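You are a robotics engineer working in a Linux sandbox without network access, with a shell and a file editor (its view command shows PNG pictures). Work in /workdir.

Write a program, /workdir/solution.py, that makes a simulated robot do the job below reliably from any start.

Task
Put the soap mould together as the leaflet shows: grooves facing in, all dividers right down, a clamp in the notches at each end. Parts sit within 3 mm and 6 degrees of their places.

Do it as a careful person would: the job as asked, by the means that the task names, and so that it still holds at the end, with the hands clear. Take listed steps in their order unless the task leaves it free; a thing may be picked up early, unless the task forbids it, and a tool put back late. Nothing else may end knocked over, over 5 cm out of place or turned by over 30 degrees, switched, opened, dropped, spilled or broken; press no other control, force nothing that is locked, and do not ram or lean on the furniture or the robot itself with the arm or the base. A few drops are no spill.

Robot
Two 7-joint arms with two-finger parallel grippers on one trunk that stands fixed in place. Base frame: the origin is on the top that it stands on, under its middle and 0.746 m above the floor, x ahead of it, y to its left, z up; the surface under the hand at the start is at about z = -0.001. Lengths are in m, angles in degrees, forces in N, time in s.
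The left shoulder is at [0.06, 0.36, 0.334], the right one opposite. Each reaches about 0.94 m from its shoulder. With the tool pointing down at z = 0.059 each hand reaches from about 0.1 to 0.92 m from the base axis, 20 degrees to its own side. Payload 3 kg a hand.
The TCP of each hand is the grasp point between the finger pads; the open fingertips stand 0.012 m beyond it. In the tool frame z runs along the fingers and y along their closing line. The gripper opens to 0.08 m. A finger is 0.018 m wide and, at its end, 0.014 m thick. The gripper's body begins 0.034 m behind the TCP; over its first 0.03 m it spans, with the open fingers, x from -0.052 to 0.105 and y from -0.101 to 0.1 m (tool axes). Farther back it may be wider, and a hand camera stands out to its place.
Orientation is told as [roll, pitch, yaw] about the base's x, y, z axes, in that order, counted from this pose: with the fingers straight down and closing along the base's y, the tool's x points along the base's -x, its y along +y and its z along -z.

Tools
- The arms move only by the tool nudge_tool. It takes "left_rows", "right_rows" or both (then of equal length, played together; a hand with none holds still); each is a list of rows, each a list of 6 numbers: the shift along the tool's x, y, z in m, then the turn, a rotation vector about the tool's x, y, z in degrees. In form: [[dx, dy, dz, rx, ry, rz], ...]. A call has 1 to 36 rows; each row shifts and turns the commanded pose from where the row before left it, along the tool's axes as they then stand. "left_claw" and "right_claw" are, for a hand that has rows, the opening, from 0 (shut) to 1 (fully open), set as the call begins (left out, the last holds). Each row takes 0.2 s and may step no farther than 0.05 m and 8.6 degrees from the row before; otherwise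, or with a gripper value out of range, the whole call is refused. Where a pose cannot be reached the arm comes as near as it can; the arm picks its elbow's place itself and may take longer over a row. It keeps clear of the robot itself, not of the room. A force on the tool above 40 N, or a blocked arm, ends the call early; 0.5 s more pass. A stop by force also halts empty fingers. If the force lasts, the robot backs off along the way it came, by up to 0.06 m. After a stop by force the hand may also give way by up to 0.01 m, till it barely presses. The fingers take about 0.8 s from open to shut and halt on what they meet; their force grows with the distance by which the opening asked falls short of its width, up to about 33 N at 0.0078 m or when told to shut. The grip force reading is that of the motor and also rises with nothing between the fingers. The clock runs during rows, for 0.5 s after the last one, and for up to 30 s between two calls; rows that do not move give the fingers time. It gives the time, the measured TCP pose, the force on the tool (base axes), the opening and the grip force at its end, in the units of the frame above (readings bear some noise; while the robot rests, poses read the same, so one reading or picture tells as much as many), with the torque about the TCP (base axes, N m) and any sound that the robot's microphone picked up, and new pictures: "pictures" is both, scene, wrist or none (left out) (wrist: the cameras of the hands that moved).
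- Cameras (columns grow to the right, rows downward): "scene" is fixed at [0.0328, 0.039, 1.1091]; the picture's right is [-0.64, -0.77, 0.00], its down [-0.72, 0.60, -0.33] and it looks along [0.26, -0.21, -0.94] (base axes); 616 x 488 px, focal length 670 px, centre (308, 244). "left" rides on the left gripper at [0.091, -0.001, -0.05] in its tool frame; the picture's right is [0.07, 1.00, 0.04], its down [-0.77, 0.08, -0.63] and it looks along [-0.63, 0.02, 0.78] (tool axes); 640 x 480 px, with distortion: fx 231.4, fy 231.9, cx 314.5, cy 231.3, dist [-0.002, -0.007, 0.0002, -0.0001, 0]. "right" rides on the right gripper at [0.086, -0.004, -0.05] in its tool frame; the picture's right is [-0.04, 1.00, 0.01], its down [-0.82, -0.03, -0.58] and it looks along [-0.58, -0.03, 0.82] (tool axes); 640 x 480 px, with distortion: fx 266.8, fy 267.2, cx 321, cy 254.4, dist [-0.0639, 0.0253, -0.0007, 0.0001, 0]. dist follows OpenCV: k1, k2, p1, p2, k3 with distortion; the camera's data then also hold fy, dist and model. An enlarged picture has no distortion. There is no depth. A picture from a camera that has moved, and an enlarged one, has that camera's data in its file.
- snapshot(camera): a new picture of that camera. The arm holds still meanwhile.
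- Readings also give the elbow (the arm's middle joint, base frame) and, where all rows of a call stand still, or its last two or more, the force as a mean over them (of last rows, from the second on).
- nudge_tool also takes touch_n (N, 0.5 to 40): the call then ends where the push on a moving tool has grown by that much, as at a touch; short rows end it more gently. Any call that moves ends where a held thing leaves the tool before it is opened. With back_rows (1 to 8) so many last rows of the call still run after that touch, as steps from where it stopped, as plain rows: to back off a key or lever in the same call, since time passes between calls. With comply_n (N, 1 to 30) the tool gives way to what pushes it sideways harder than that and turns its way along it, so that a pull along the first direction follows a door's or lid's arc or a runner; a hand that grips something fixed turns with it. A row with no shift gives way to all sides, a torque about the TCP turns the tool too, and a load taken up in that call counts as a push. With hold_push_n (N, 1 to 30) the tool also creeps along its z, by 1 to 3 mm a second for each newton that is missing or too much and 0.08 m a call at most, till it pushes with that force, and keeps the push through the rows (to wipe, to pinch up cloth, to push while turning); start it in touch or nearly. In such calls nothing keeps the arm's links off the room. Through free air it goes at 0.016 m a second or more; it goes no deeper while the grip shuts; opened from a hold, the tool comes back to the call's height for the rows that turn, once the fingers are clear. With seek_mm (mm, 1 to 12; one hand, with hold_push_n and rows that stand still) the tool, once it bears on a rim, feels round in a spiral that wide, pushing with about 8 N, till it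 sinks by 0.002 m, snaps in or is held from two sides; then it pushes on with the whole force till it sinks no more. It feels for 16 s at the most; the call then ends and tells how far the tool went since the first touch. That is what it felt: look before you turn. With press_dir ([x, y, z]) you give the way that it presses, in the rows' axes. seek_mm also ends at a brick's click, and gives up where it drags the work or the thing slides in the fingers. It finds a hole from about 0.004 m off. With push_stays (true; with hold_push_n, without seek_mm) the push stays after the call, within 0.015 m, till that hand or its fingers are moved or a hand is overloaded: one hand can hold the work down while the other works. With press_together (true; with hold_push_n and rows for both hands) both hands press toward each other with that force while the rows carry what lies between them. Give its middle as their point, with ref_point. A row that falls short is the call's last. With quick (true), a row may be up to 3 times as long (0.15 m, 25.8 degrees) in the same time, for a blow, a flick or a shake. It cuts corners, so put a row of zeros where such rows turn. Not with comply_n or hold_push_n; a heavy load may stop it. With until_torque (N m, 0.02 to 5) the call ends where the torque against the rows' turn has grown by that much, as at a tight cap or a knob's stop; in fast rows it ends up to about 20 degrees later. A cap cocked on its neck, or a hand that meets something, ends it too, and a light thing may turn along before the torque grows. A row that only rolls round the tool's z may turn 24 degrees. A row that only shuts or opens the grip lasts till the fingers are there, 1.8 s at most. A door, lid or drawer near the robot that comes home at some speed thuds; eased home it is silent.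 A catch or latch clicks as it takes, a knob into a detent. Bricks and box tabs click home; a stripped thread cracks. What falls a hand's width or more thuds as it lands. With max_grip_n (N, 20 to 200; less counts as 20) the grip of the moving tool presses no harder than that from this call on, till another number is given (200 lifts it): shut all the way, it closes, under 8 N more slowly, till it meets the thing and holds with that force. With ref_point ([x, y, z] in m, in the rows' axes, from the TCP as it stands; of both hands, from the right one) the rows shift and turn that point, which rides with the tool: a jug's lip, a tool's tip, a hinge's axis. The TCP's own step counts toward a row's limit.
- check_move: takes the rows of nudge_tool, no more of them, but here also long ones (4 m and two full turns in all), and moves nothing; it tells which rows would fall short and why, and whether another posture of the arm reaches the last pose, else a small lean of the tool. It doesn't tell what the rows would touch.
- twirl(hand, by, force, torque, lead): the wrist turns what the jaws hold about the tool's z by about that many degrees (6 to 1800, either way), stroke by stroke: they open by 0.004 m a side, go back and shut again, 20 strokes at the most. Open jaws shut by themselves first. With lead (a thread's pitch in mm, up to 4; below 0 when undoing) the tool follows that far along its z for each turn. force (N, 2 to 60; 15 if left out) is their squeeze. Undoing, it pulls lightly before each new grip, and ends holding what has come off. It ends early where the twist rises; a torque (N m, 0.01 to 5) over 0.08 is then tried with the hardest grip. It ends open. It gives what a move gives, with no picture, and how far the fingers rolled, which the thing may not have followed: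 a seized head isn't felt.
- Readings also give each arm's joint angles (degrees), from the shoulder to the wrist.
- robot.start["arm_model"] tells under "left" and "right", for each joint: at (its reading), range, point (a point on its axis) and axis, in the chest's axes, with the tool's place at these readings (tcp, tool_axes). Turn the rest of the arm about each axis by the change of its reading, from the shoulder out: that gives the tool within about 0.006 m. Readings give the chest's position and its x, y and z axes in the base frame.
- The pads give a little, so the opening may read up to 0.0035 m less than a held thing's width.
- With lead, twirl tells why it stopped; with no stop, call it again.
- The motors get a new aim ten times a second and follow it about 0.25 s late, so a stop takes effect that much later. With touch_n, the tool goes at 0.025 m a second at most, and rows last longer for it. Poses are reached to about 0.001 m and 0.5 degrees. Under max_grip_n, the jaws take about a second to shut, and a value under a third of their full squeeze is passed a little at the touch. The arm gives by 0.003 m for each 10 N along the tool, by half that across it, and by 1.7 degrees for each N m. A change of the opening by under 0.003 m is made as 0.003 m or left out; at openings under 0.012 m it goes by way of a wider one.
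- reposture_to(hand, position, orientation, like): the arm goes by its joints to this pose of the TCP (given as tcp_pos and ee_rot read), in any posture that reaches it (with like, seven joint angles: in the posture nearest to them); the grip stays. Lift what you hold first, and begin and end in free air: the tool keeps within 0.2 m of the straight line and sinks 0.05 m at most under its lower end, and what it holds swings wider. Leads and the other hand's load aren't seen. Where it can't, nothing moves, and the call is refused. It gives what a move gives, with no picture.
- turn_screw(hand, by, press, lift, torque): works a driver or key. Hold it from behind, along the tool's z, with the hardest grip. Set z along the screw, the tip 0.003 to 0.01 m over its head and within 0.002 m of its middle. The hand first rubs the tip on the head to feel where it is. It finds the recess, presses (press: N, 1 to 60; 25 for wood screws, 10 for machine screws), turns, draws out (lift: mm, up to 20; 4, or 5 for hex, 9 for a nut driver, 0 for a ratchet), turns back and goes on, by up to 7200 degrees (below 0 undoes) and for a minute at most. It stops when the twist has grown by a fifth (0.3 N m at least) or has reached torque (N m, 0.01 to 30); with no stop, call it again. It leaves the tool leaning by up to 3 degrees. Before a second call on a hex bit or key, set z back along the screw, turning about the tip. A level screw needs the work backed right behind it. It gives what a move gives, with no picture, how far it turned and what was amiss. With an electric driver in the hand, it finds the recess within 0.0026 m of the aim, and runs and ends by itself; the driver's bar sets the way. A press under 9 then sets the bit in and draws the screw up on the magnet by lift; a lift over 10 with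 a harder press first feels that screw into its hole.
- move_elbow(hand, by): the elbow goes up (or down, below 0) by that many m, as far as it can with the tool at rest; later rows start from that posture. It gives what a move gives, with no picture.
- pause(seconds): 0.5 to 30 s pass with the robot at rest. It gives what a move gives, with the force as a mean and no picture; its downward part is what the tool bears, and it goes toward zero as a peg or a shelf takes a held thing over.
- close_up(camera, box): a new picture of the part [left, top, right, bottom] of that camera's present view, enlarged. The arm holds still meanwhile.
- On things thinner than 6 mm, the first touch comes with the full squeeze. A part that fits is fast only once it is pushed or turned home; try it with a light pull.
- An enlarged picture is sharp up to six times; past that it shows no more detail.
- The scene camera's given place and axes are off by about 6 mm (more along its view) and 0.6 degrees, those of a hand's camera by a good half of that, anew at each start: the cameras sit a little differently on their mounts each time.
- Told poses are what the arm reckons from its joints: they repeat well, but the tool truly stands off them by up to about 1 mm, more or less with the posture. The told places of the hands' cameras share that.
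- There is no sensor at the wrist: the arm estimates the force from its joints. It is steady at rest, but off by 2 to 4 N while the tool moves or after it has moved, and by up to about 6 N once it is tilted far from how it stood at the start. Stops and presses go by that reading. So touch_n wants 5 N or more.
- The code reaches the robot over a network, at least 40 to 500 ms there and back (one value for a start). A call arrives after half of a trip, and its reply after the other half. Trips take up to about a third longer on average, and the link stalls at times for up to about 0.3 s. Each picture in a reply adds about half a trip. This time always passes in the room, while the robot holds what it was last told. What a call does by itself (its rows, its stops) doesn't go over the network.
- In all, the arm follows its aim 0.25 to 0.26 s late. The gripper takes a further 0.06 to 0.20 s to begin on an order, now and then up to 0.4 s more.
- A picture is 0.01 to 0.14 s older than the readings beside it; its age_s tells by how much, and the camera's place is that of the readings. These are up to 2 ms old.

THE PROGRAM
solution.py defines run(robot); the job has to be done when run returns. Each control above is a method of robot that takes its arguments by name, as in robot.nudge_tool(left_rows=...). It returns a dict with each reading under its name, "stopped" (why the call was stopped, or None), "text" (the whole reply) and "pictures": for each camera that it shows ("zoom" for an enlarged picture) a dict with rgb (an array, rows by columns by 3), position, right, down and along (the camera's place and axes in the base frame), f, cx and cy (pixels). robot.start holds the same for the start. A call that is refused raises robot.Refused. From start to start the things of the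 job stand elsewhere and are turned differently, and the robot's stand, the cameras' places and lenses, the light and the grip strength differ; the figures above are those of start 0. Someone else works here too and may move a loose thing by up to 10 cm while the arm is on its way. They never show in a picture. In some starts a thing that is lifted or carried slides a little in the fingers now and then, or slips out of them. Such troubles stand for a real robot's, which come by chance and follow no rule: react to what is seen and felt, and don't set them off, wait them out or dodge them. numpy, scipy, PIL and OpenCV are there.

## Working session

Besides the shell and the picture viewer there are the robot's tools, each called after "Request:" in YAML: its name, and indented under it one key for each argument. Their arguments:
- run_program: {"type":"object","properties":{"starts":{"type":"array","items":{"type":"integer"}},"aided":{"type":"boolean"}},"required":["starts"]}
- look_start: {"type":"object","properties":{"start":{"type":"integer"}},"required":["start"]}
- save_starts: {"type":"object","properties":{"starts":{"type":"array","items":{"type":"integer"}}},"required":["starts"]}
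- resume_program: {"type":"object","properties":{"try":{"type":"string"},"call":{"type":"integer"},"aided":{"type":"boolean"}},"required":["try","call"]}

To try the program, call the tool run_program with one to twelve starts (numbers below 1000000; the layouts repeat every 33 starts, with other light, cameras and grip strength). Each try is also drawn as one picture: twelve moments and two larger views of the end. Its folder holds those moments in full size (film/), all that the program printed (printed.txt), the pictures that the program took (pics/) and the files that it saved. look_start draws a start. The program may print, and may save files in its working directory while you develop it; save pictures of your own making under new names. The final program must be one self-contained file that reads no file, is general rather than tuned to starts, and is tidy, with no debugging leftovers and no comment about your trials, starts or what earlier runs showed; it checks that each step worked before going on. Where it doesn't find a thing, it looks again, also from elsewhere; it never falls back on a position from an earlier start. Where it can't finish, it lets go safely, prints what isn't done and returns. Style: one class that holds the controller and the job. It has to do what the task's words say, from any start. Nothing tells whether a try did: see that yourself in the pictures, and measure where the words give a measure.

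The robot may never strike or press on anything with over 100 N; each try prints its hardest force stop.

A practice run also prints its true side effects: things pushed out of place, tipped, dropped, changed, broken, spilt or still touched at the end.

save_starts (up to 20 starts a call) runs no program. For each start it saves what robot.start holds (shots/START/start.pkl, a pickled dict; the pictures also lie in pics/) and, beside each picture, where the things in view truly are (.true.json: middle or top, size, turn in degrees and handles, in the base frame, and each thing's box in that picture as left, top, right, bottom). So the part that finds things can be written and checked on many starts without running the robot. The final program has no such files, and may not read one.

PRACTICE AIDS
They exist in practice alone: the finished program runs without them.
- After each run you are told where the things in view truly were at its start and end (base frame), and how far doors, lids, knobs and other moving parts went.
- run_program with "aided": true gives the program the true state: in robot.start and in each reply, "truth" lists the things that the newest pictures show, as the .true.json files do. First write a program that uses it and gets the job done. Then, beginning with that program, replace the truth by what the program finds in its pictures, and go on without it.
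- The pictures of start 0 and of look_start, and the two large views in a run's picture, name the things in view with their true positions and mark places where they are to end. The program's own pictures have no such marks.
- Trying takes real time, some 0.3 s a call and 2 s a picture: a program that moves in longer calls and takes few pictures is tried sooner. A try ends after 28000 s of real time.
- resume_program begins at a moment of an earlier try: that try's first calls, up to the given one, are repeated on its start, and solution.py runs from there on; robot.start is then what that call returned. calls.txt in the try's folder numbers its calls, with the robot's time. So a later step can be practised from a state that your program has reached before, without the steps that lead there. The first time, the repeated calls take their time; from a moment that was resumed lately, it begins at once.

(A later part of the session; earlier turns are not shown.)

```bash
cd /workdir && wc -l src/*.py && cat mk.sh && cat src/a_head.py src/b_motion.py
```

```text
  312 src/a_head.py
  183 src/b_motion.py
   76 src/c_see.py
  193 src/d_fit.py
  219 src/e_find.py
  233 src/f_take.py
  174 src/g_put.py
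  149 src/h_job.py
   69 src/x_dbg.py
 1608 total
#!/bin/bash
cd /workdir
if [ "$1" = final ]; then cat src/[a-w]_*.py | grep -v '#DBG' > solution.py; else cat src/[a-x]_*.py > solution.py; fi
python -c "import ast;ast.parse(open('solution.py').read())"; wc -l solution.py; date
"""Assembles the soap mould with two arms.

Every thing is a box with box-shaped cuts.  The hand cameras find the things from 3-D line
segments and track them by fitting their edges.  One hand carries a part while the other
watches from the side, so that the part is lined up with its grooves before it goes down.

A part's x runs along its length, y through its thickness (grooves on +y) and z up.
"""
import itertools
from types import SimpleNamespace as Record

import cv2
import numpy as np
from numpy.linalg import inv, norm
from scipy.ndimage import gaussian_filter1d
from scipy.spatial.transform import Rotation

MM = 0.001
HANDS = ("left", "right")
OTHER = {"left": "right", "right": "left"}
SIDE = {"left": 1, "right": -1}

# The arms.
JOINT_RANGE = np.array([[-164, 164], [-99, 99], [-164, 164], [6, 174], [-164, 164], [-33, 179], [-209, 119]], float)
JOINT_SIGN = {"left": np.array([-1, 1, -1, 1, -1, 1, -1.0]), "right": np.ones(7)}
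SHOULDER = {hand: np.array([0.06, 0.36 * SIDE[hand], 0.334]) for hand in HANDS}
UPPER_ARM = np.array([0.0825, 0, 0.316])
FOREARM = np.array([-0.0825, 0, 0.384])
WRIST = np.array([-0.088, 0, 0.207])
PARKED = np.array([-1, -36, -34, 146, -21, 66, -21.0])
CAMERA_POLE = [((-0.02, 0, 0.05), (0.093, 0.03, 0.057)), ((0, 0, 0.03), (0.055, 0.055, 0.04)),
               ((-0.08, 0, 0.6), (0.102, 0.025, 0.6))]
TOOL_DOWN = np.diag([-1.0, 1, -1, 1])
FULL_OPENING = 0.08
FINGERTIP = 0.012

# The things, in mm before their common scale is measured: size, then (middle, size) of each cut.
THROUGH = 999
BEVEL = 0.5
SLOT_Y, SLOT_DEPTH = 67.5, 8
CROSS_X, END_X, CLAMP_X = 47.5, 97.5, 118
GROOVE_DEPTH, NOTCH_DEPTH, CLAMP_LEG = 4, 6, 16
RIM, SLIT = 42, 26
DESIGN = {
    "base": ((290, 176, 20), [((0, y, 10), (272, 13, 2 * SLOT_DEPTH)) for y in (-SLOT_Y, SLOT_Y)]),
    "long wall": ((270, 12, 50),
                  [((x, 6, 0), (4.2, 2 * GROOVE_DEPTH, THROUGH)) for x in (-CROSS_X, 0, CROSS_X)]
                  + [((x, 6, 0), (11.4, 2 * GROOVE_DEPTH, THROUGH)) for x in (-END_X, END_X)]
                  + [((x, 0, 25), (17.2, THROUGH, 2 * NOTCH_DEPTH)) for x in (-CLAMP_X, CLAMP_X)]),
    "end wall": ((130, 10, 42), [((0, 5, 0), (4.2, 2 * GROOVE_DEPTH, THROUGH))]),
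    "long divider": ((192, 3, 52), [((x, 0, 26), (4.2, THROUGH, 53)) for x in (-CROSS_X, 0, CROSS_X)]),
    "cross divider": ((130, 3, 52), [((0, 0, -26), (4.2, THROUGH, 53))]),
    "clamp": ((158, 16, 28), [((0, 0, -14), (148, THROUGH, 2 * CLAMP_LEG))]),
    "leaflet": ((420, 4, 297), []),
}
COUNT = {"long wall": 2, "end wall": 2, "long divider": 1, "cross divider": 3, "clamp": 2}
# The board that the job stands on, and the pairs of pegs on it: their height (m) and place (in half lengths of a part).
BOARD_THICKNESS, PEG_HEIGHT, PEG_X = 0.011, 0.011, 0.6
RACKED = ("long wall", "end wall", "long divider", "cross divider")
# Where along its length a part may be gripped.
GRIP_X = {"long wall": (0, 25, 50, 72), "end wall": (0, 20, 38), "long divider": (0, 24, 48, 68),
          "cross divider": (20, 30, 42), "clamp": (0, 22, 42, 56)}
# As a part goes in: how far its first end leads, and how far that end keeps from its wall at first.
ENTRY = {"long wall": (6, 0.5), "end wall": (6, 1.5), "long divider": (6, 1.5), "cross divider": (3, 0), "clamp": (12, -1.5)}
# A part that stands this high (m) in its seat is not yet right down.
HIGH = 0.0015
MOST_STEPS, MOST_MISHAPS = 120, 25
# The range of (red - blue) / (red + blue) of each thing.
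TINT = {"base": (0.05, 1), "long wall": (0.18, 1), "end wall": (0.18, 1), "long divider": (-1, -0.08),
        "cross divider": (-0.15, 0.3), "clamp": (-0.2, 0.3), "leaflet": (-1, 1)}


def turn(axis, angle):
    """Rotation matrices about a coordinate axis, by angles in radians."""
    angle = np.asarray(angle, float)
    matrix = np.zeros(angle.shape + (3, 3))
    i, j = (axis + 1) % 3, (axis + 2) % 3
    matrix[..., axis, axis] = 1
    matrix[..., i, i] = matrix[..., j, j] = np.cos(angle)
    matrix[..., j, i] = np.sin(angle)
    matrix[..., i, j] = -np.sin(angle)
    return matrix


def frame(position, axes=np.eye(3)):
    position = np.asarray(position, float)
    matrix = np.zeros(position.shape[:-1] + (4, 4))
    matrix[..., :3, :3], matrix[..., :3, 3], matrix[..., 3, 3] = axes, position, 1
    return matrix


def pose(x=0.0, y=0.0, z=0.0, roll=0.0, pitch=0.0, yaw=0.0):
    return frame((x, y, z), Rotation.from_euler("xyz", (roll, pitch, yaw), degrees=True).as_matrix())


def twist(vector):
    return frame(vector[:3], Rotation.from_rotvec(vector[3:]).as_matrix())


def untwist(matrix):
    return np.r_[matrix[:3, 3], Rotation.from_matrix(matrix[:3, :3]).as_rotvec()]


def gap(a, b):
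    """Distance and angle (degrees) between two poses."""
    step = untwist(inv(a) @ b)
    return norm(step[:3]), np.degrees(norm(step[3:]))


def heading(place):
    return np.degrees(np.arctan2(place[1, 0], place[0, 0]))


def skew(angle):
    """How far an angle is from the nearest quarter turn."""
    return (angle + 45) % 90 - 45


def carry(matrix, points):
    """Points moved by one pose, or by each of several."""
    shift = matrix[:3, 3] if matrix.ndim == 2 else matrix[..., None, :3, 3]
    return np.asarray(points, float) @ np.swapaxes(matrix[..., :3, :3], -1, -2) + shift


def unit(vectors):
    return vectors / (norm(vectors, axis=-1, keepdims=True) + 1e-12)


def grid(*values):
    return np.array(list(itertools.product(*values)), float)


def slack(shift, angle):
    """Standard deviations of a pose, from mm and degrees."""
    return np.r_[np.broadcast_to(shift, 3) * MM, np.radians(np.broadcast_to(angle, 3))]


def box_distance(points, place, half):
    over = np.moveaxis(abs(carry(inv(place), points)) - half, -1, 0).copy()
    return norm(np.maximum(over, 0), axis=0) + np.minimum(over.max(0), 0)


def arm_shape(hand, joints):
    """Tool poses, and centres and radii of balls that cover the arm from its foot to its wrist."""
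    angles = np.radians(np.atleast_2d(joints)) * JOINT_SIGN[hand]
    axes = [turn(2, 0 * angles[:, 0])]
    for i in range(7):
        axes.append(axes[-1] @ turn(2 - i % 2, angles[:, i]))
    shoulder = SHOULDER[hand]
    elbow = shoulder + axes[3] @ UPPER_ARM
    wrist = elbow + axes[4] @ FOREARM
    balls = [(shoulder, 0, -30, 0, -310, 105), (shoulder, 0, 0, 0, -190, 70), (shoulder, 1, 0, -20, -100, 75),
             (shoulder, 1, 0, -65, 0, 68), (shoulder, 1, 0, 65, 0, 68), (shoulder, 2, 0, 20, 100, 72),
             (shoulder, 3, 0, 0, 200, 65), (elbow, 3, 0, 50, 0, 68), (elbow, 3, 0, -50, 0, 68),
             (elbow, 4, -75, 0, 85, 65), (wrist, 5, 0, 0, -210, 62), (wrist, 5, 0, -55, -120, 50),
             (wrist, 5, 0, -75, 0, 62), (wrist, 5, 0, 0, 0, 58), (wrist, 6, -88, 0, -35, 55),
             (wrist, 6, -88, 0, 25, 52)]
    centres = np.stack([origin + axes[i] @ np.array(place) * MM for origin, i, *place, _ in balls], 1)
    return frame(wrist + axes[6] @ WRIST, axes[7]), centres, np.array([ball[-1] for ball in balls]) * MM


def hand_shape(opening, fine=False):
    """Balls (x, y, z, radius) that cover the gripper and its camera, in the tool frame."""
    inner = opening / MM / 2
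    balls = [grid([0], np.linspace(-78, 78, 7), [-61, -85], [29]), grid([0], [-94, 94], [-46], [12]),
             [(0, 0, -130, 48), (-42, -42, -128, 32), (-42, 42, -128, 32), (96, 0, -58, 24), (55, 0, -80, 14)]]
    if fine:
        for z in np.arange(11, -36, -4.0):
            outer = inner + 13 + min(12, 0.3 * (11 - z))
            across = np.linspace(inner + 1, outer, 4)
            balls.append(grid([-8, -4, 0, 4, 8], np.r_[across, -across], [z], [1]))
    else:
        balls += [grid([0], [-inner - 8, inner + 8], [1], [14]), grid([0], [-inner - 13, inner + 13], [-20], [16])]
    return np.vstack(balls) * MM


def solve_arm(hand, tool):
    """All joint angles that put the tool at a pose, the last joint taken in steps."""
    q7 = np.radians(np.arange(*JOINT_RANGE[6], 2.0)) * JOINT_SIGN[hand][6]
    axes6 = tool[:3, :3] @ turn(2, -q7)
    reach = tool[:3, 3] - axes6 @ WRIST - SHOULDER[hand]
    a, b = norm(UPPER_ARM), norm(FOREARM)
    found = []
    with np.errstate(invalid="ignore"):
        q4 = (np.arccos(((reach ** 2).sum(1) - a * a - b * b) / (2 * a * b))
              + np.arctan2(UPPER_ARM[0], UPPER_ARM[2]) - np.arctan2(FOREARM[0], FOREARM[2]))
        reach4 = turn(1, -q4) @ UPPER_ARM + FOREARM
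        reach6 = np.einsum("nji,nj->ni", axes6, reach)
        bend = np.arccos(reach4[:, 2] / np.hypot(reach6[:, 0], reach6[:, 2]))
        for branch in (1, -1):
            q6 = branch * bend - np.arctan2(reach6[:, 0], reach6[:, 2])
            reach5 = np.einsum("nij,nj->ni", turn(1, q6), reach6)
            q5 = np.pi * (reach4[:, 0] < 0) - np.arctan2(reach5[:, 1], reach5[:, 0])
            axes3 = axes6 @ turn(1, -q6) @ turn(2, -q5) @ turn(1, -q4)
            for way in (1, -1):
                q = np.c_[np.arctan2(way * axes3[:, 1, 2], way * axes3[:, 0, 2]), way * np.arccos(axes3[:, 2, 2]),
                          np.arctan2(way * axes3[:, 2, 1], -way * axes3[:, 2, 0]), q4, q5, q6]
                found.append(np.degrees(np.c_[(q + np.pi) % (2 * np.pi) - np.pi, q7]) * JOINT_SIGN[hand])
        joints = np.vstack(found)
        return joints[(joint_room(joints) > 1.5) & (abs(joints[:, 4]) < 145) & (abs(joints[:, 2]) < 120)]


def adjust_arm(hand, joints, tool):
    """The joint angles near given ones that put the tool at a pose, as a list of one or none."""
    for _ in range(16):
        tools = arm_shape(hand, joints + np.eye(8, 7, -1) * 0.01)[0]
        miss = untwist(inv(tools[0]) @ tool)
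        if norm(miss) < 1e-4:
            return joints[None]
        change = inv(tools[0]) @ tools[1:] / 0.01
        slopes = np.c_[change[:, :3, 3], change[:, (2, 0, 1), (1, 2, 0)]].T
        free = np.ones(7)
        for _ in range(2):
            step = np.linalg.pinv(slopes * free, 1e-3) @ miss
            wish = joints + step / max(1, abs(step).max() / 15)
            allowed = wish.clip(JOINT_RANGE[:, 0] + 1, JOINT_RANGE[:, 1] - 1)
            free = wish == allowed
        joints = allowed
    return np.zeros((0, 7))


def joint_room(joints):
    return np.minimum(joints - JOINT_RANGE[:, 0], JOINT_RANGE[:, 1] - joints).min(-1)


def solid(size, cuts, piece=10):
    """A box less its cuts: the boxes, and its edges in short pieces with the normals of their two faces."""
    half = np.array(size) / 2
    cuts = np.array(cuts, float).reshape(-1, 2, 3)
    low, high = cuts[:, 0] - cuts[:, 1] / 2, cuts[:, 0] + cuts[:, 1] / 2
    planes = [np.unique(np.clip(np.r_[low[:, a], high[:, a], -half[a], half[a]], -half[a], half[a])) for a in range(3)]
    cells = np.stack(np.meshgrid(*[(p[1:] + p[:-1]) / 2 for p in planes], indexing="ij"), -1)[..., None, :]
    filled = np.pad(~((cells > low) & (cells < high)).all(-1).any(-1), 1)
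    pieces, eye = [], np.eye(3)
    for a, b, c in ((0, 1, 2), (1, 2, 0), (2, 0, 1)):
        along = filled.transpose(a, b, c)[1:-1]
        for j, k in itertools.product(range(len(planes[b])), range(len(planes[c]))):
            last = 0
            for around, stretch in itertools.groupby(tuple(x.ravel()) for x in along[:, j:j + 2, k:k + 2]):
                first, last = last, last + len(list(stretch))
                around = np.reshape(around, (2, 2)).astype(int)
                if around.sum() % 2:
                    start, end = planes[a][first] + 0.7, planes[a][last] - 0.7
                    marks = np.linspace(start, end, int(np.ceil((end - start) / piece)) + 1)
                    pieces += [np.r_[eye[a] * (u + v) / 2 + eye[b] * planes[b][j] + eye[c] * planes[c][k],
                                     eye[a] * (v - u) / 2, eye[b] * (around[0].sum() - around[1].sum()),
                                     eye[c] * (around[:, 0].sum() - around[:, 1].sum()), around.sum() == 1]
                               for u, v in zip(marks, marks[1:])]
    pieces = np.array(pieces)
    return Record(half=half * MM, low=np.r_[[-half], low] * MM, high=np.r_[[half], high] * MM,
                  middle=pieces[:, :3] * MM, arm=pieces[:, 3:6] * MM, face1=pieces[:, 6:9], face2=pieces[:, 9:12],
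                  convex=pieces[:, 12] > 0)


def crosses(points, eye, place, low, high):
    """Whether the lines from points to an eye pass through the first box, other than within a later one."""
    back = inv(place)
    start = carry(back, points).T.copy()[:, None]
    way = carry(back, eye)[:, None, None] - start + 1e-12
    a, b = (low.T[..., None] - start) / way, (high.T[..., None] - start) / way
    enter, leave = np.minimum(a, b).max(0, initial=0), np.maximum(a, b).min(0, initial=1)
    return (enter[0] < leave[0]) & ~((enter[1:] <= enter[0] + 1e-9) & (leave[1:] >= leave[0] - 1e-9)).any(0)


def link(local, parent=None, **more):
    """A pose to be estimated, which may ride on another."""
    return Record(key=object(), local=local, parent=parent, **more)


def where(node):
    return node.local if node.parent is None else where(node.parent) @ node.local


def lineage(node):
    return [] if node is None else [node] + lineage(node.parent)


def hang(node, parent, place=None):
    """Lets a node ride on another parent, at its present or a given place."""
    place = where(node) if place is None else place
    node.local, node.parent = place if parent is None else inv(where(parent)) @ place, parent


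class MouldAssembler:
    """The controller of both arms and the job.  A step that fails raises RuntimeError."""

    def __init__(self, robot):
        self.robot = robot
        self.reading = robot.start
        self.random = np.random.default_rng(0)
        self.lens = {hand: robot.start["pictures"][hand] for hand in HANDS}
        self.told_mount = {hand: inv(self.told(hand)) @ self.camera_of(self.lens[hand]) for hand in HANDS}
        self.mount = {hand: link(self.told_mount[hand], slack=slack(3.5, 0.5)) for hand in HANDS}
        self.tool = {hand: link(self.told(hand), told=self.told(hand), slack=slack(0.5, 0.12)) for hand in HANDS}
        self.held = dict.fromkeys(HANDS)
        self.things = []
        self.base = None
        self.seats = []
        self.leads = []
        self.snags = []
        self.rack_heading = 0
        self.at_work = []
        self.steps = 0
        self.table = 0.005
        self.set_scale(0.97)

    def set_scale(self, scale):
        self.scale = scale
        self.shapes = {kind: solid(size, cuts, 25) if kind == "leaflet"
                       else solid(np.array(size) * scale, np.array(cuts) * scale, 10 * scale)
                       for kind, (size, cuts) in DESIGN.items()}

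    # ---------------------------------------------------------------- moving

    def told(self, hand):
        return pose(*self.reading[hand + "_tcp_pos"], *self.reading[hand + "_ee_rot"]) @ TOOL_DOWN

    def joints(self, hand):
        return np.array(self.reading[hand + "_joint angles"], float)

    def opening(self, hand):
        return self.reading[hand + "_gripper_width"]

    def force(self, hand):
        return np.array(self.reading[hand + "_ft_force"], float)

    def note_tool(self, hand, told):
        """Starts a new estimate of the tool's pose; over a short way the arm's error stays what it was."""
        last = self.tool[hand]
        distance, angle = gap(last.told, told)
        error = inv(last.told) @ last.local if distance < 0.04 and angle < 8 else np.eye(4)
        self.tool[hand] = link(told @ error, told=told, slack=last.slack)
        if self.held[hand]:
            self.held[hand].parent = self.tool[hand]

    def glide(self, hand, *targets, step=0.025, rest=0, opening=None, **options):
        """Moves the tool along straight lines through poses; tells whether it got there unstopped."""
        rows, here = [], self.told(hand)
        for target in targets:
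            distance, angle = gap(here, target)
            count = int(max(1, np.ceil(distance / step), np.ceil(angle / min(7, 500 * step))))
            whole = untwist(inv(here) @ target)
            for i in range(count):
                row = untwist(inv(twist(whole * i / count)) @ twist(whole * (i + 1) / count))
                rows.append(np.r_[row[:3], np.degrees(row[3:])].tolist())
            here = target
        rows += [[0.0] * 6] * rest
        if opening is not None:
            options[hand + "_claw"] = float(np.clip(opening / FULL_OPENING, 0, 1))
        for first in range(0, len(rows), 36):
            self.reading = self.robot.nudge_tool(**{hand + "_rows": rows[first:first + 36]}, **options)
            if self.reading["stopped"]:
                break
        self.note_tool(hand, self.told(hand))
        self.check_load(hand)
        distance, angle = gap(self.told(hand), here)
        DS.miss = inv(here) @ self.told(hand)  #DBG
        return not self.reading["stopped"] and distance < 0.005 and angle < 3

    def balls(self, hand, joints):
        """Centres and radii of the balls of an arm, its hand and its load."""
        tools, centres, radii = arm_shape(hand, joints)
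        extra, load = hand_shape(self.opening(hand)), self.held[hand]
        if load:
            half = self.shapes[load.kind].half - 0.006
            points = grid(np.linspace(-half[0], half[0], int(half[0] / 0.01) + 2), [0], [-half[2], 0, half[2]])
            extra = np.r_[extra, np.c_[carry(load.local, points), np.full(len(points), 0.012)]]
        return np.concatenate([centres, carry(tools, extra[:, :3])], 1), np.r_[radii, extra[:, 3]]

    def room_around(self, points, without=()):
        """Distance of points from the table, the camera pole and all known things."""
        room = points[..., 2] - self.table
        for middle, half in CAMERA_POLE:
            room = np.minimum(room, box_distance(points, frame(middle), half))
        for thing in self.things:
            if thing not in without and thing not in self.held.values():
                half, place = self.shapes[thing.kind].half, where(thing)
                room = np.minimum(room, box_distance(points, place, half))
        return room

    def clearance(self, hand, joints, other=None):
        """For each posture, how far the arm stays from the room, and from itself and the other arm.

        The other arm is taken where it is, or in each of the given postures.
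        """
        centres, radii = self.balls(hand, joints)
        room = (self.room_around(centres[:, 5:]) - radii[5:]).min(1)
        own = (norm(centres[:, 16:, None] - centres[:, None, :7], axis=-1) - radii[16:, None] - radii[:7]).min((1, 2))
        theirs, sizes = self.balls(OTHER[hand], self.joints(OTHER[hand]) if other is None else other)
        for each in theirs:
            apart = norm(centres[:, 5:, None] - each, axis=-1) - radii[5:, None] - sizes
            own = np.minimum(own, apart.min((1, 2)))
        return np.c_[room, own]

    def postures(self, hand, tool, near=None, other=PARKED, room=(0.01, 0.02)):
        """Some postures with enough clearance for a tool pose, the easiest first; or the nearest to a given one."""
        if near is None:
            joints = solve_arm(hand, tool)
            cost = (abs(joints[:, 2]) + 0.3 * abs(joints[:, 4]) + 0.1 * abs(joints[:, 0])
                    - 6 * np.minimum(joint_room(joints), 14))
            joints = joints[np.argsort(cost)[[i * (i + 1) for i in range(10) if i * (i + 1) < len(cost)]]]
        else:
            joints = adjust_arm(hand, near, tool)
        return joints[(self.clearance(hand, joints, other) >= room).all(1)] if len(joints) else joints

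    def posture(self, *args, **options):
        return next(iter(self.postures(*args, **options)), None)

    def legs(self, hand, start, goal, needed):
        """The straight way between two postures in legs that the arm accepts, or None if it isn't free."""
        way = np.linspace(start, goal, int(abs(goal - start)[:4].sum() / 3 + abs(goal - start)[4:].sum() / 8) + 3)
        if (self.clearance(hand, way) < needed(way)).any():
            return None
        track = arm_shape(hand, way)[0][:, :3, 3]
        stray = norm(track - np.linspace(track[0], track[-1], len(track)), axis=1).max()
        sink = min(track[0, 2], track[-1, 2]) - track[:, 2].min()
        count = int(np.ceil(np.sqrt(max(stray / 0.12, sink / 0.025, 0.5))))
        return list(np.linspace(start, goal, count + 1)[1:])

    def route(self, hand, goal, detour):
        """Postures that lead to a goal clear of everything, by way of raised ones where needed."""
        start = self.joints(hand)
        at_ends = self.clearance(hand, [start, goal]) - 0.003

        def needed(way):
            from_ends = abs(way[:, None] - [start, goal]).max(2, keepdims=True)
            return np.minimum((0.025, 0.045), (at_ends + from_ends * (0.001, 0.0002)).min(1))

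        for attempt in range(detour, 50):
            stops = [start]
            for share in ([], [0.5], [0], [1], [0, 1], [0, 0.5, 1])[attempt if attempt < 6 else 1 + attempt % 5]:
                between = start + share * (goal - start)
                shift = [0, 0, 0.08] + self.random.normal(size=3) * min(0.1, 0.003 * attempt)
                shift[2] = abs(shift[2])
                stops.append(self.posture(hand, frame(shift) @ arm_shape(hand, between)[0][0], between,
                                          None, needed(between[None])))
            stops = [stop for stop in stops if stop is not None] + [goal]
            way = []
            for a, b in zip(stops, stops[1:]):
                legs = self.legs(hand, a, b, needed)
                if legs is None:
                    break
                way += legs
            else:
                return way
        return None

    def follow(self, hand, way):
        """Takes the arm through postures, by rows where it won't go by its joints; tells whether it arrived."""
        for joints in way:
            tools = arm_shape(hand, np.linspace(self.joints(hand), joints, 7))[0]
            angles = Rotation.from_matrix((tools[-1] @ TOOL_DOWN)[:3, :3]).as_euler("xyz", degrees=True)
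            try:
                self.reading = self.robot.reposture_to(hand=hand, position=tools[-1, :3, 3].tolist(),
                                                       orientation=angles.tolist(), like=joints.tolist())
                self.note_tool(hand, self.told(hand))
                self.check_load(hand)
            except self.robot.Refused:
                self.glide(hand, *tools[1:])
            if self.reading["stopped"]:
                raise RuntimeError(f"the {hand} arm has met something")
            distance, angle = gap(self.told(hand), tools[-1])
            if distance > 0.01 or angle > 5:
                return False
        return True

    def try_travel(self, hand, goal, may_shoo=True):
        """Takes the arm to a posture through free air; the other arm gives way if it must and may."""
        if abs(self.joints(hand) - goal).max() < 2:
            return True
        if self.clearance(hand, goal)[0, 1] > (0.05 if may_shoo else 0):
            for detour in (0, 6):
                way = self.route(hand, goal, detour)
                if way and self.follow(hand, way):
                    return True
        return may_shoo and self.try_travel(OTHER[hand], PARKED, False) and self.try_travel(hand, goal, False)

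    def travel(self, hand, goal, may_shoo=True):
        if not self.try_travel(hand, goal, may_shoo) and not (
                self.try_travel(hand, PARKED, may_shoo) and self.try_travel(hand, goal, may_shoo)):
            raise RuntimeError(f"the {hand} arm finds no way")

    def rise(self, hand, height):
        """Takes the tool straight up, to a height over the table if it is lower."""
        lack = self.table + height - self.told(hand)[2, 3]
        if lack > 0.002:
            self.glide(hand, pose(z=lack) @ self.told(hand), step=0.01)

    def check_load(self, hand):
        part = self.held[hand]
        if part and self.opening(hand) < 0.4 * part.width:
            self.held[hand] = None
            self.forget(part)
            raise RuntimeError(f"the {part.kind} has slipped out of the fingers")
```

```bash
cd /workdir && cat src/f_take.py
```

```text
    # ---------------------------------------------------------------- taking parts

    def grips(self, kind, side=0, bite=0.019, anywhere=False):
        """Ways to pinch a part so deep from above, or from a side so many degrees round its length."""
        legs = CLAMP_LEG * MM * self.scale if kind == "clamp" else 0
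        length, width, height = 2 * self.shapes[kind].half - (legs, 0, legs)
        if side % 180:
            width, height = height, width
        bite = min(bite, height - (0.004 if legs else 0))
        spots = np.linspace(0, min(0.08, length / 2 - 0.011), 6) if anywhere else np.array(GRIP_X[kind]) * MM * self.scale
        for x, tilt, yaw in grid(np.unique(np.r_[spots, -spots]), (0, -10, 10, -20, 20, -32, 32), (0, 180)):
            beyond = abs(pose(pitch=tilt)[2, :3]) @ (0.007, 0, FINGERTIP)
            tool = pose(x, 0, height / 2 - bite + beyond, pitch=tilt) @ pose(yaw=yaw)
            cost = abs(x) / 0.025 + abs(tilt) / min(8, bite / MM) + 1.5 * (x * (yaw - 90) < 0)
            yield Record(tool=pose(z=legs / 2, roll=side) @ tool @ TOOL_DOWN, width=width, opening=width + 0.011,
                         flat=bite == height, cost=cost)

    def hand_room(self, tool, opening, part):
        """How far the fingers, and the rest of the hand, stay from everything but a part."""
        balls = hand_shape(opening, fine=True)
        room = self.room_around(carry(tool, balls[:, :3]), [part]) - balls[:, 3]
        fingers = balls[:, 3] < 0.002
        return room[..., fingers].min(-1), room[..., ~fingers].min(-1)

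    def reach(self, hand, tool, rise):
        """A cost, and the postures at a tool pose and straight above it; None if the arm can't move between them."""
        for low in self.postures(hand, tool, room=(-0.02, 0.02)):
            high = self.posture(hand, pose(z=rise) @ tool, low, room=(0, 0.02))
            if high is not None and abs(high - low).max() < 40:
                tight = max(0, 12 - min(joint_room(low), joint_room(high)))
                close = max(0, 0.07 - self.clearance(hand, [low, high], PARKED)[:, 1].min())
                cost = tight / 2.5 + close / 0.007 + max(0, 75 - low[3]) / 10 + abs(low[4]) / 40
                return Record(cost=cost, low=low, high=high)
        return None

    def release_height(self, part, tool):
        """How far above its seat a part has to be let go for the hand to stay clear, and the hand's room there."""
        heights = np.r_[0:5:0.5, 5:22:2] * MM
        fingers, rest = self.hand_room(frame(heights[:, None] * (0, 0, 1)) @ tool,
                                       max(0.013, 2 * self.shapes[part.kind].half[1] + 0.008), part)
        for height, room in zip(heights[fingers > 0.0003], rest[fingers > 0.0003]):
            if room > 0.003:
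                return height, room
        return 0.05, 0

    def plan_seat(self, hand, part, grip, seats, limit=np.inf):
        """The easiest seat for a part held at a grip, if there is one that costs less than a limit."""
        best = None
        for seat in seats:
            for way in seat.ways:
                tool = where(self.base) @ way @ grip
                height, room = self.release_height(part, tool)
                cost = max(0, 0.02 - room) / 0.003 + height / 0.003 + 3 * seat.failures * self.random.random()
                cost += max(0, height + 0.002 - seat.narrows[-1]) / 0.0005
                if cost < limit and height < seat.narrows[-1] + 0.002:
                    bring = self.reach(hand, pose(z=height) @ tool, seat.narrows[0] + 0.05)
                    if bring and cost + bring.cost < limit:
                        limit = cost + bring.cost
                        best = Record(cost=limit, seat=seat, way=way, postures=[bring.low, bring.high])
        return best

    def free_grips(self, part, direct):
        """The grips that point downward and have room, their costs raised where it is tight."""
        body = hand_shape(0)[:-4]
        for side, (bite, cost) in itertools.product([0] if direct else [0, 90, 180, 270], ((0.019, 0), (0.012, 3))):
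            for grip in self.grips(part.kind, side, bite, not direct):
                tool = where(part) @ grip.tool
                own = box_distance(carry(grip.tool, body[:, :3]), np.eye(4), self.shapes[part.kind].half) - body[:, 3]
                if tool[2, 2] > -0.55 or own.min() < 0.003 or cost and grip.flat:
                    continue
                fingers, rest = self.hand_room(tool, grip.opening, part)
                over_pegs = (carry(tool, body[:, :3])[:, 2] - body[:, 3]).min() - self.table - BOARD_THICKNESS - PEG_HEIGHT
                tips = carry(tool, hand_shape(grip.opening, fine=True)[:, :3])
                grip.cost += (cost + max(0, 0.004 - fingers) / 0.0007 + max(0, 0.015 - rest, -over_pegs) / 0.003
                              + 5 * sum(box_distance(tips, *snag).min() < 0.002 for snag in self.snags)
                              + part.failures * (1 + 3 * self.random.random()))
                if fingers < 0.002:
                    grip.opening = grip.width + max(0.0025, 0.0055 + fingers)
                    fingers, rest = self.hand_room(tool, grip.opening, part)
                if fingers > -0.0025 and rest > 0.002:
                    yield grip

    def plan_pass(self, giver, part, hold, width, seats, limit=np.inf):
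        """The easiest grip for the other hand to take a held part over and seat it, if under a limit."""
        theirs, options, best = hand_shape(width + 0.008), [], None
        for grip in self.grips(part.kind):
            own = hand_shape(grip.opening)
            apart = (norm(carry(inv(hold) @ grip.tool, own[:, :3])[:, None] - theirs[:, :3], axis=2)
                     - own[:, 3:] - theirs[:, 3]).min()
            if apart > 0.008:
                options.append((grip.cost + max(0, 0.045 - apart) / 0.003 + part.failures * self.random.random(), grip))
        for cost, grip in sorted(options, key=lambda option: option[0])[:20]:
            bring = cost < limit and self.plan_seat(OTHER[giver], part, grip.tool, seats, limit - cost)
            if bring:
                limit = cost + bring.cost
                best = Record(cost=limit, grip=grip)
        return best

    def plan_fetch(self, parts, seats):
        """The easiest choice of part, hand and grip: to go straight to a seat, or else to the other hand."""
        for direct in (True, False):
            options = [(part, grip, hand) for part in parts for grip in self.free_grips(part, direct) for hand in HANDS]
            best = None
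            for part, grip, hand in sorted(options, key=lambda option: option[1].cost):
                limit = best.cost - grip.cost - (0 if direct else 2) if best else np.inf
                fetch = limit > 0 and self.reach(hand, where(part) @ grip.tool, 0.1)
                if fetch and fetch.cost < limit:
                    bring = (self.plan_seat(hand, part, grip.tool, seats, limit - fetch.cost) if direct
                             else self.plan_pass(hand, part, grip.tool, grip.width, seats, limit - fetch.cost))
                    if bring:
                        best = Record(cost=grip.cost + fetch.cost + bring.cost, part=part, grip=grip, hand=hand,
                                      over=fetch.high)
            if best:
                return best
        return None

    def grasp(self, hand, part, grip):
        """From a little way off: looks at a part once more, and closes the fingers on it."""
        passed = part is self.held[OTHER[hand]]
        part.slack = slack(3, 3) if passed else slack((1.5, 1.5, 0.7), (2, 0.7, 0.7))
        pictures = [self.shoot(each, [self.box_around(each, self.corners(part), 0.01)])[0]
                    for each in (HANDS if passed else [hand])]
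        before = part.local  #DBG
        self.fit(pictures, [part])
        if passed and part.quality < 0.55:
            self.regain(part)
        dbg('grasp', dsave(self, 'pick', pictures), hand, part.kind, round(part.quality, 2), part.seen, dfmt(inv(before) @ part.local), 'grip', dfmt(grip.tool @ TOOL_DOWN))  #DBG
        if part.quality < 0.45:
            raise RuntimeError(f"the {part.kind} is not where it was")
        tool = self.tool[hand].told @ inv(self.tool[hand].local) @ where(part) @ grip.tool
        self.glide(hand, tool @ pose(z=-0.028), opening=grip.opening, rest=3)
        self.glide(hand, tool @ pose(z=0.003 * grip.flat), step=0.005 - 0.003 * grip.flat, touch_n=7)
        if gap(self.told(hand), tool)[0] < 0.004:
            self.glide(hand, rest=1, opening=0)
        elif not passed:
            self.snags += [(self.told(hand) @ pose(0, side * (grip.opening / 2 + 0.007), FINGERTIP + 0.004), 0.004)
                           for side in (-1, 1)]
        dbg('  width', self.opening(hand), round(grip.width, 4), self.reading[hand + '_grasp_force'], dfmt(inv(tool) @ self.told(hand)), self.reading[hand + '_ft_force'])  #DBG
        if not max(0.001, grip.width - 0.0035) < self.opening(hand) < grip.width + 0.002:
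            self.glide(hand, rest=1, opening=grip.opening)
            self.glide(hand, self.told(hand) @ pose(z=-0.06))
            raise RuntimeError(f"the fingers missed the {part.kind}")
        shift = inv(grip.tool) @ inv(where(part)) @ where(self.tool[hand])
        shift = pose(shift[0, 3], 0, shift[2, 3], pitch=np.degrees(untwist(shift)[4]))
        if passed:
            self.let_go(OTHER[hand])
        part.local, part.parent, part.width = inv(grip.tool @ shift), self.tool[hand], self.opening(hand)
        self.held[hand], part.seat = part, None

    def let_go(self, hand, parent=None):
        """Opens the fingers a little, backs away from the part and opens them fully."""
        part, self.held[hand] = self.held[hand], None
        hang(part, parent)
        self.glide(hand, rest=2, opening=max(0.013, part.width + 0.008))
        self.glide(hand, self.told(hand) @ pose(z=-0.03), step=0.01)
        self.glide(hand, self.told(hand) @ pose(z=-0.05))
        self.glide(hand, rest=1, opening=FULL_OPENING)

    def draw_out(self, hand):
        """Raises the gripped part a little; tells whether it had to be worked loose.

        A part that is jammed askew between pegs is levered up on one end and turned back in line with its rack.
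        """
        part, at_rest = self.held[hand], self.force(hand)[2]
        home, half = where(part), self.shapes[part.kind].half

        def comes(*places):
            self.steer(hand, *places, step=0.004, rest=2)
            dbg('  pull', at_rest, self.force(hand))  #DBG
            return self.force(hand)[2] > min(-6.5, at_rest - 8)

        if comes(pose(z=0.013) @ home):
            return False
        first, askew = np.sign(self.force(hand) @ home[:3, 0] + 1e-6), skew(heading(home) - self.rack_heading)
        for end, angle in ((first, 11), (-first, 11), (first, 17), (-first, 17)) * (not self.on_base(part)):
            corner, pegs = frame(half * (end, 0, -1)), frame(half * (PEG_X * end, 0, 0))
            levered = [home @ corner @ pose(pitch=end * angle * share) @ inv(corner) for share in (0.5, 1, 1, 1)]
            turned = levered[-1] @ pegs @ pose(yaw=-np.clip(0.8 * askew, -8, 8)) @ inv(pegs)
            if comes(*levered, turned) and comes(pose(z=0.012) @ turned):
                return True
            comes(levered[-1], home)
        comes(home)
        self.let_go(hand)
        raise RuntimeError(f"the {part.kind} is stuck")

    def fetch(self, parts, seats):
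        plan = self.plan_fetch(parts, seats)
        if not plan:
            raise RuntimeError(f"no hand can take a {seats[0].kind}")
        hand, part = plan.hand, plan.part
        dbg('FETCH', part.kind, hand, round(plan.cost, 1), 'clock', self.reading['clock'], dtime())  #DBG
        self.at_work, part.home = [part], where(part)
        self.leads = [part.home[:3, 3]]
        self.travel(hand, plan.over)
        self.grasp(hand, part, plan.grip)
        was_jammed = self.draw_out(hand)
        self.glide(hand, *[pose(z=height) @ self.told(hand) for height in (0.007, 0.014, 0.087)])
        if was_jammed:
            self.review(self.corners(self.base))

    def meeting(self, giver, grip):
        """Postures of both arms from which the free hand can advance to a grip on the other's part."""
        taker, hold = OTHER[giver], inv(self.held[giver].local)
        across = unit(grip[:3, 2] - hold[:3, 2]) * SIDE[giver]
        best = None
        for _ in range(250):
            up = -grip[:3, 2] - hold[:3, 2] + 0.4 * self.random.normal(size=3)
            ahead = unit(np.cross(across, up))
            place = (pose(*(0.36, 0, 0.36, 0, -15, 0) + self.random.normal(size=6) * (0.05, 0.04, 0.05, 20, 25, 30))
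                     @ frame(np.zeros(3), np.array([ahead, across, np.cross(ahead, across)])))
            offer = self.posture(giver, place @ hold, room=(0.04, 0.05))
            ready = None if offer is None else self.posture(taker, place @ grip @ pose(z=-0.09), None, offer, (0.04, 0.02))
            if ready is not None:
                ends = [self.posture(taker, place @ grip, ready), self.posture(giver, place @ hold @ pose(z=-0.08), offer)]
                if all(end is not None for end in ends):
                    cost = abs(np.array(ends) - [ready, offer]).max() - 2 * min(25, joint_room(ends + [ready, offer]).min())
                    if best is None or cost < best[0]:
                        best = cost, offer, ready
        return best and best[1:]

    def hand_over(self, giver, seats):
        """Passes a part to the other hand, which takes it by its upper edge."""
        part, taker = self.held[giver], OTHER[giver]
        plan = self.plan_pass(giver, part, inv(part.local), part.width, seats)
        postures = plan and self.meeting(giver, plan.grip.tool)
        if not postures:
            self.put_back(giver)
            raise RuntimeError(f"the {part.kind} can't be brought to its place as it was held")
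        dbg('HANDOVER', part.kind, giver, np.round(postures).tolist(), dtime())  #DBG
        self.travel(giver, postures[0])
        self.travel(taker, postures[1], False)
        self.grasp(taker, part, plan.grip)
```

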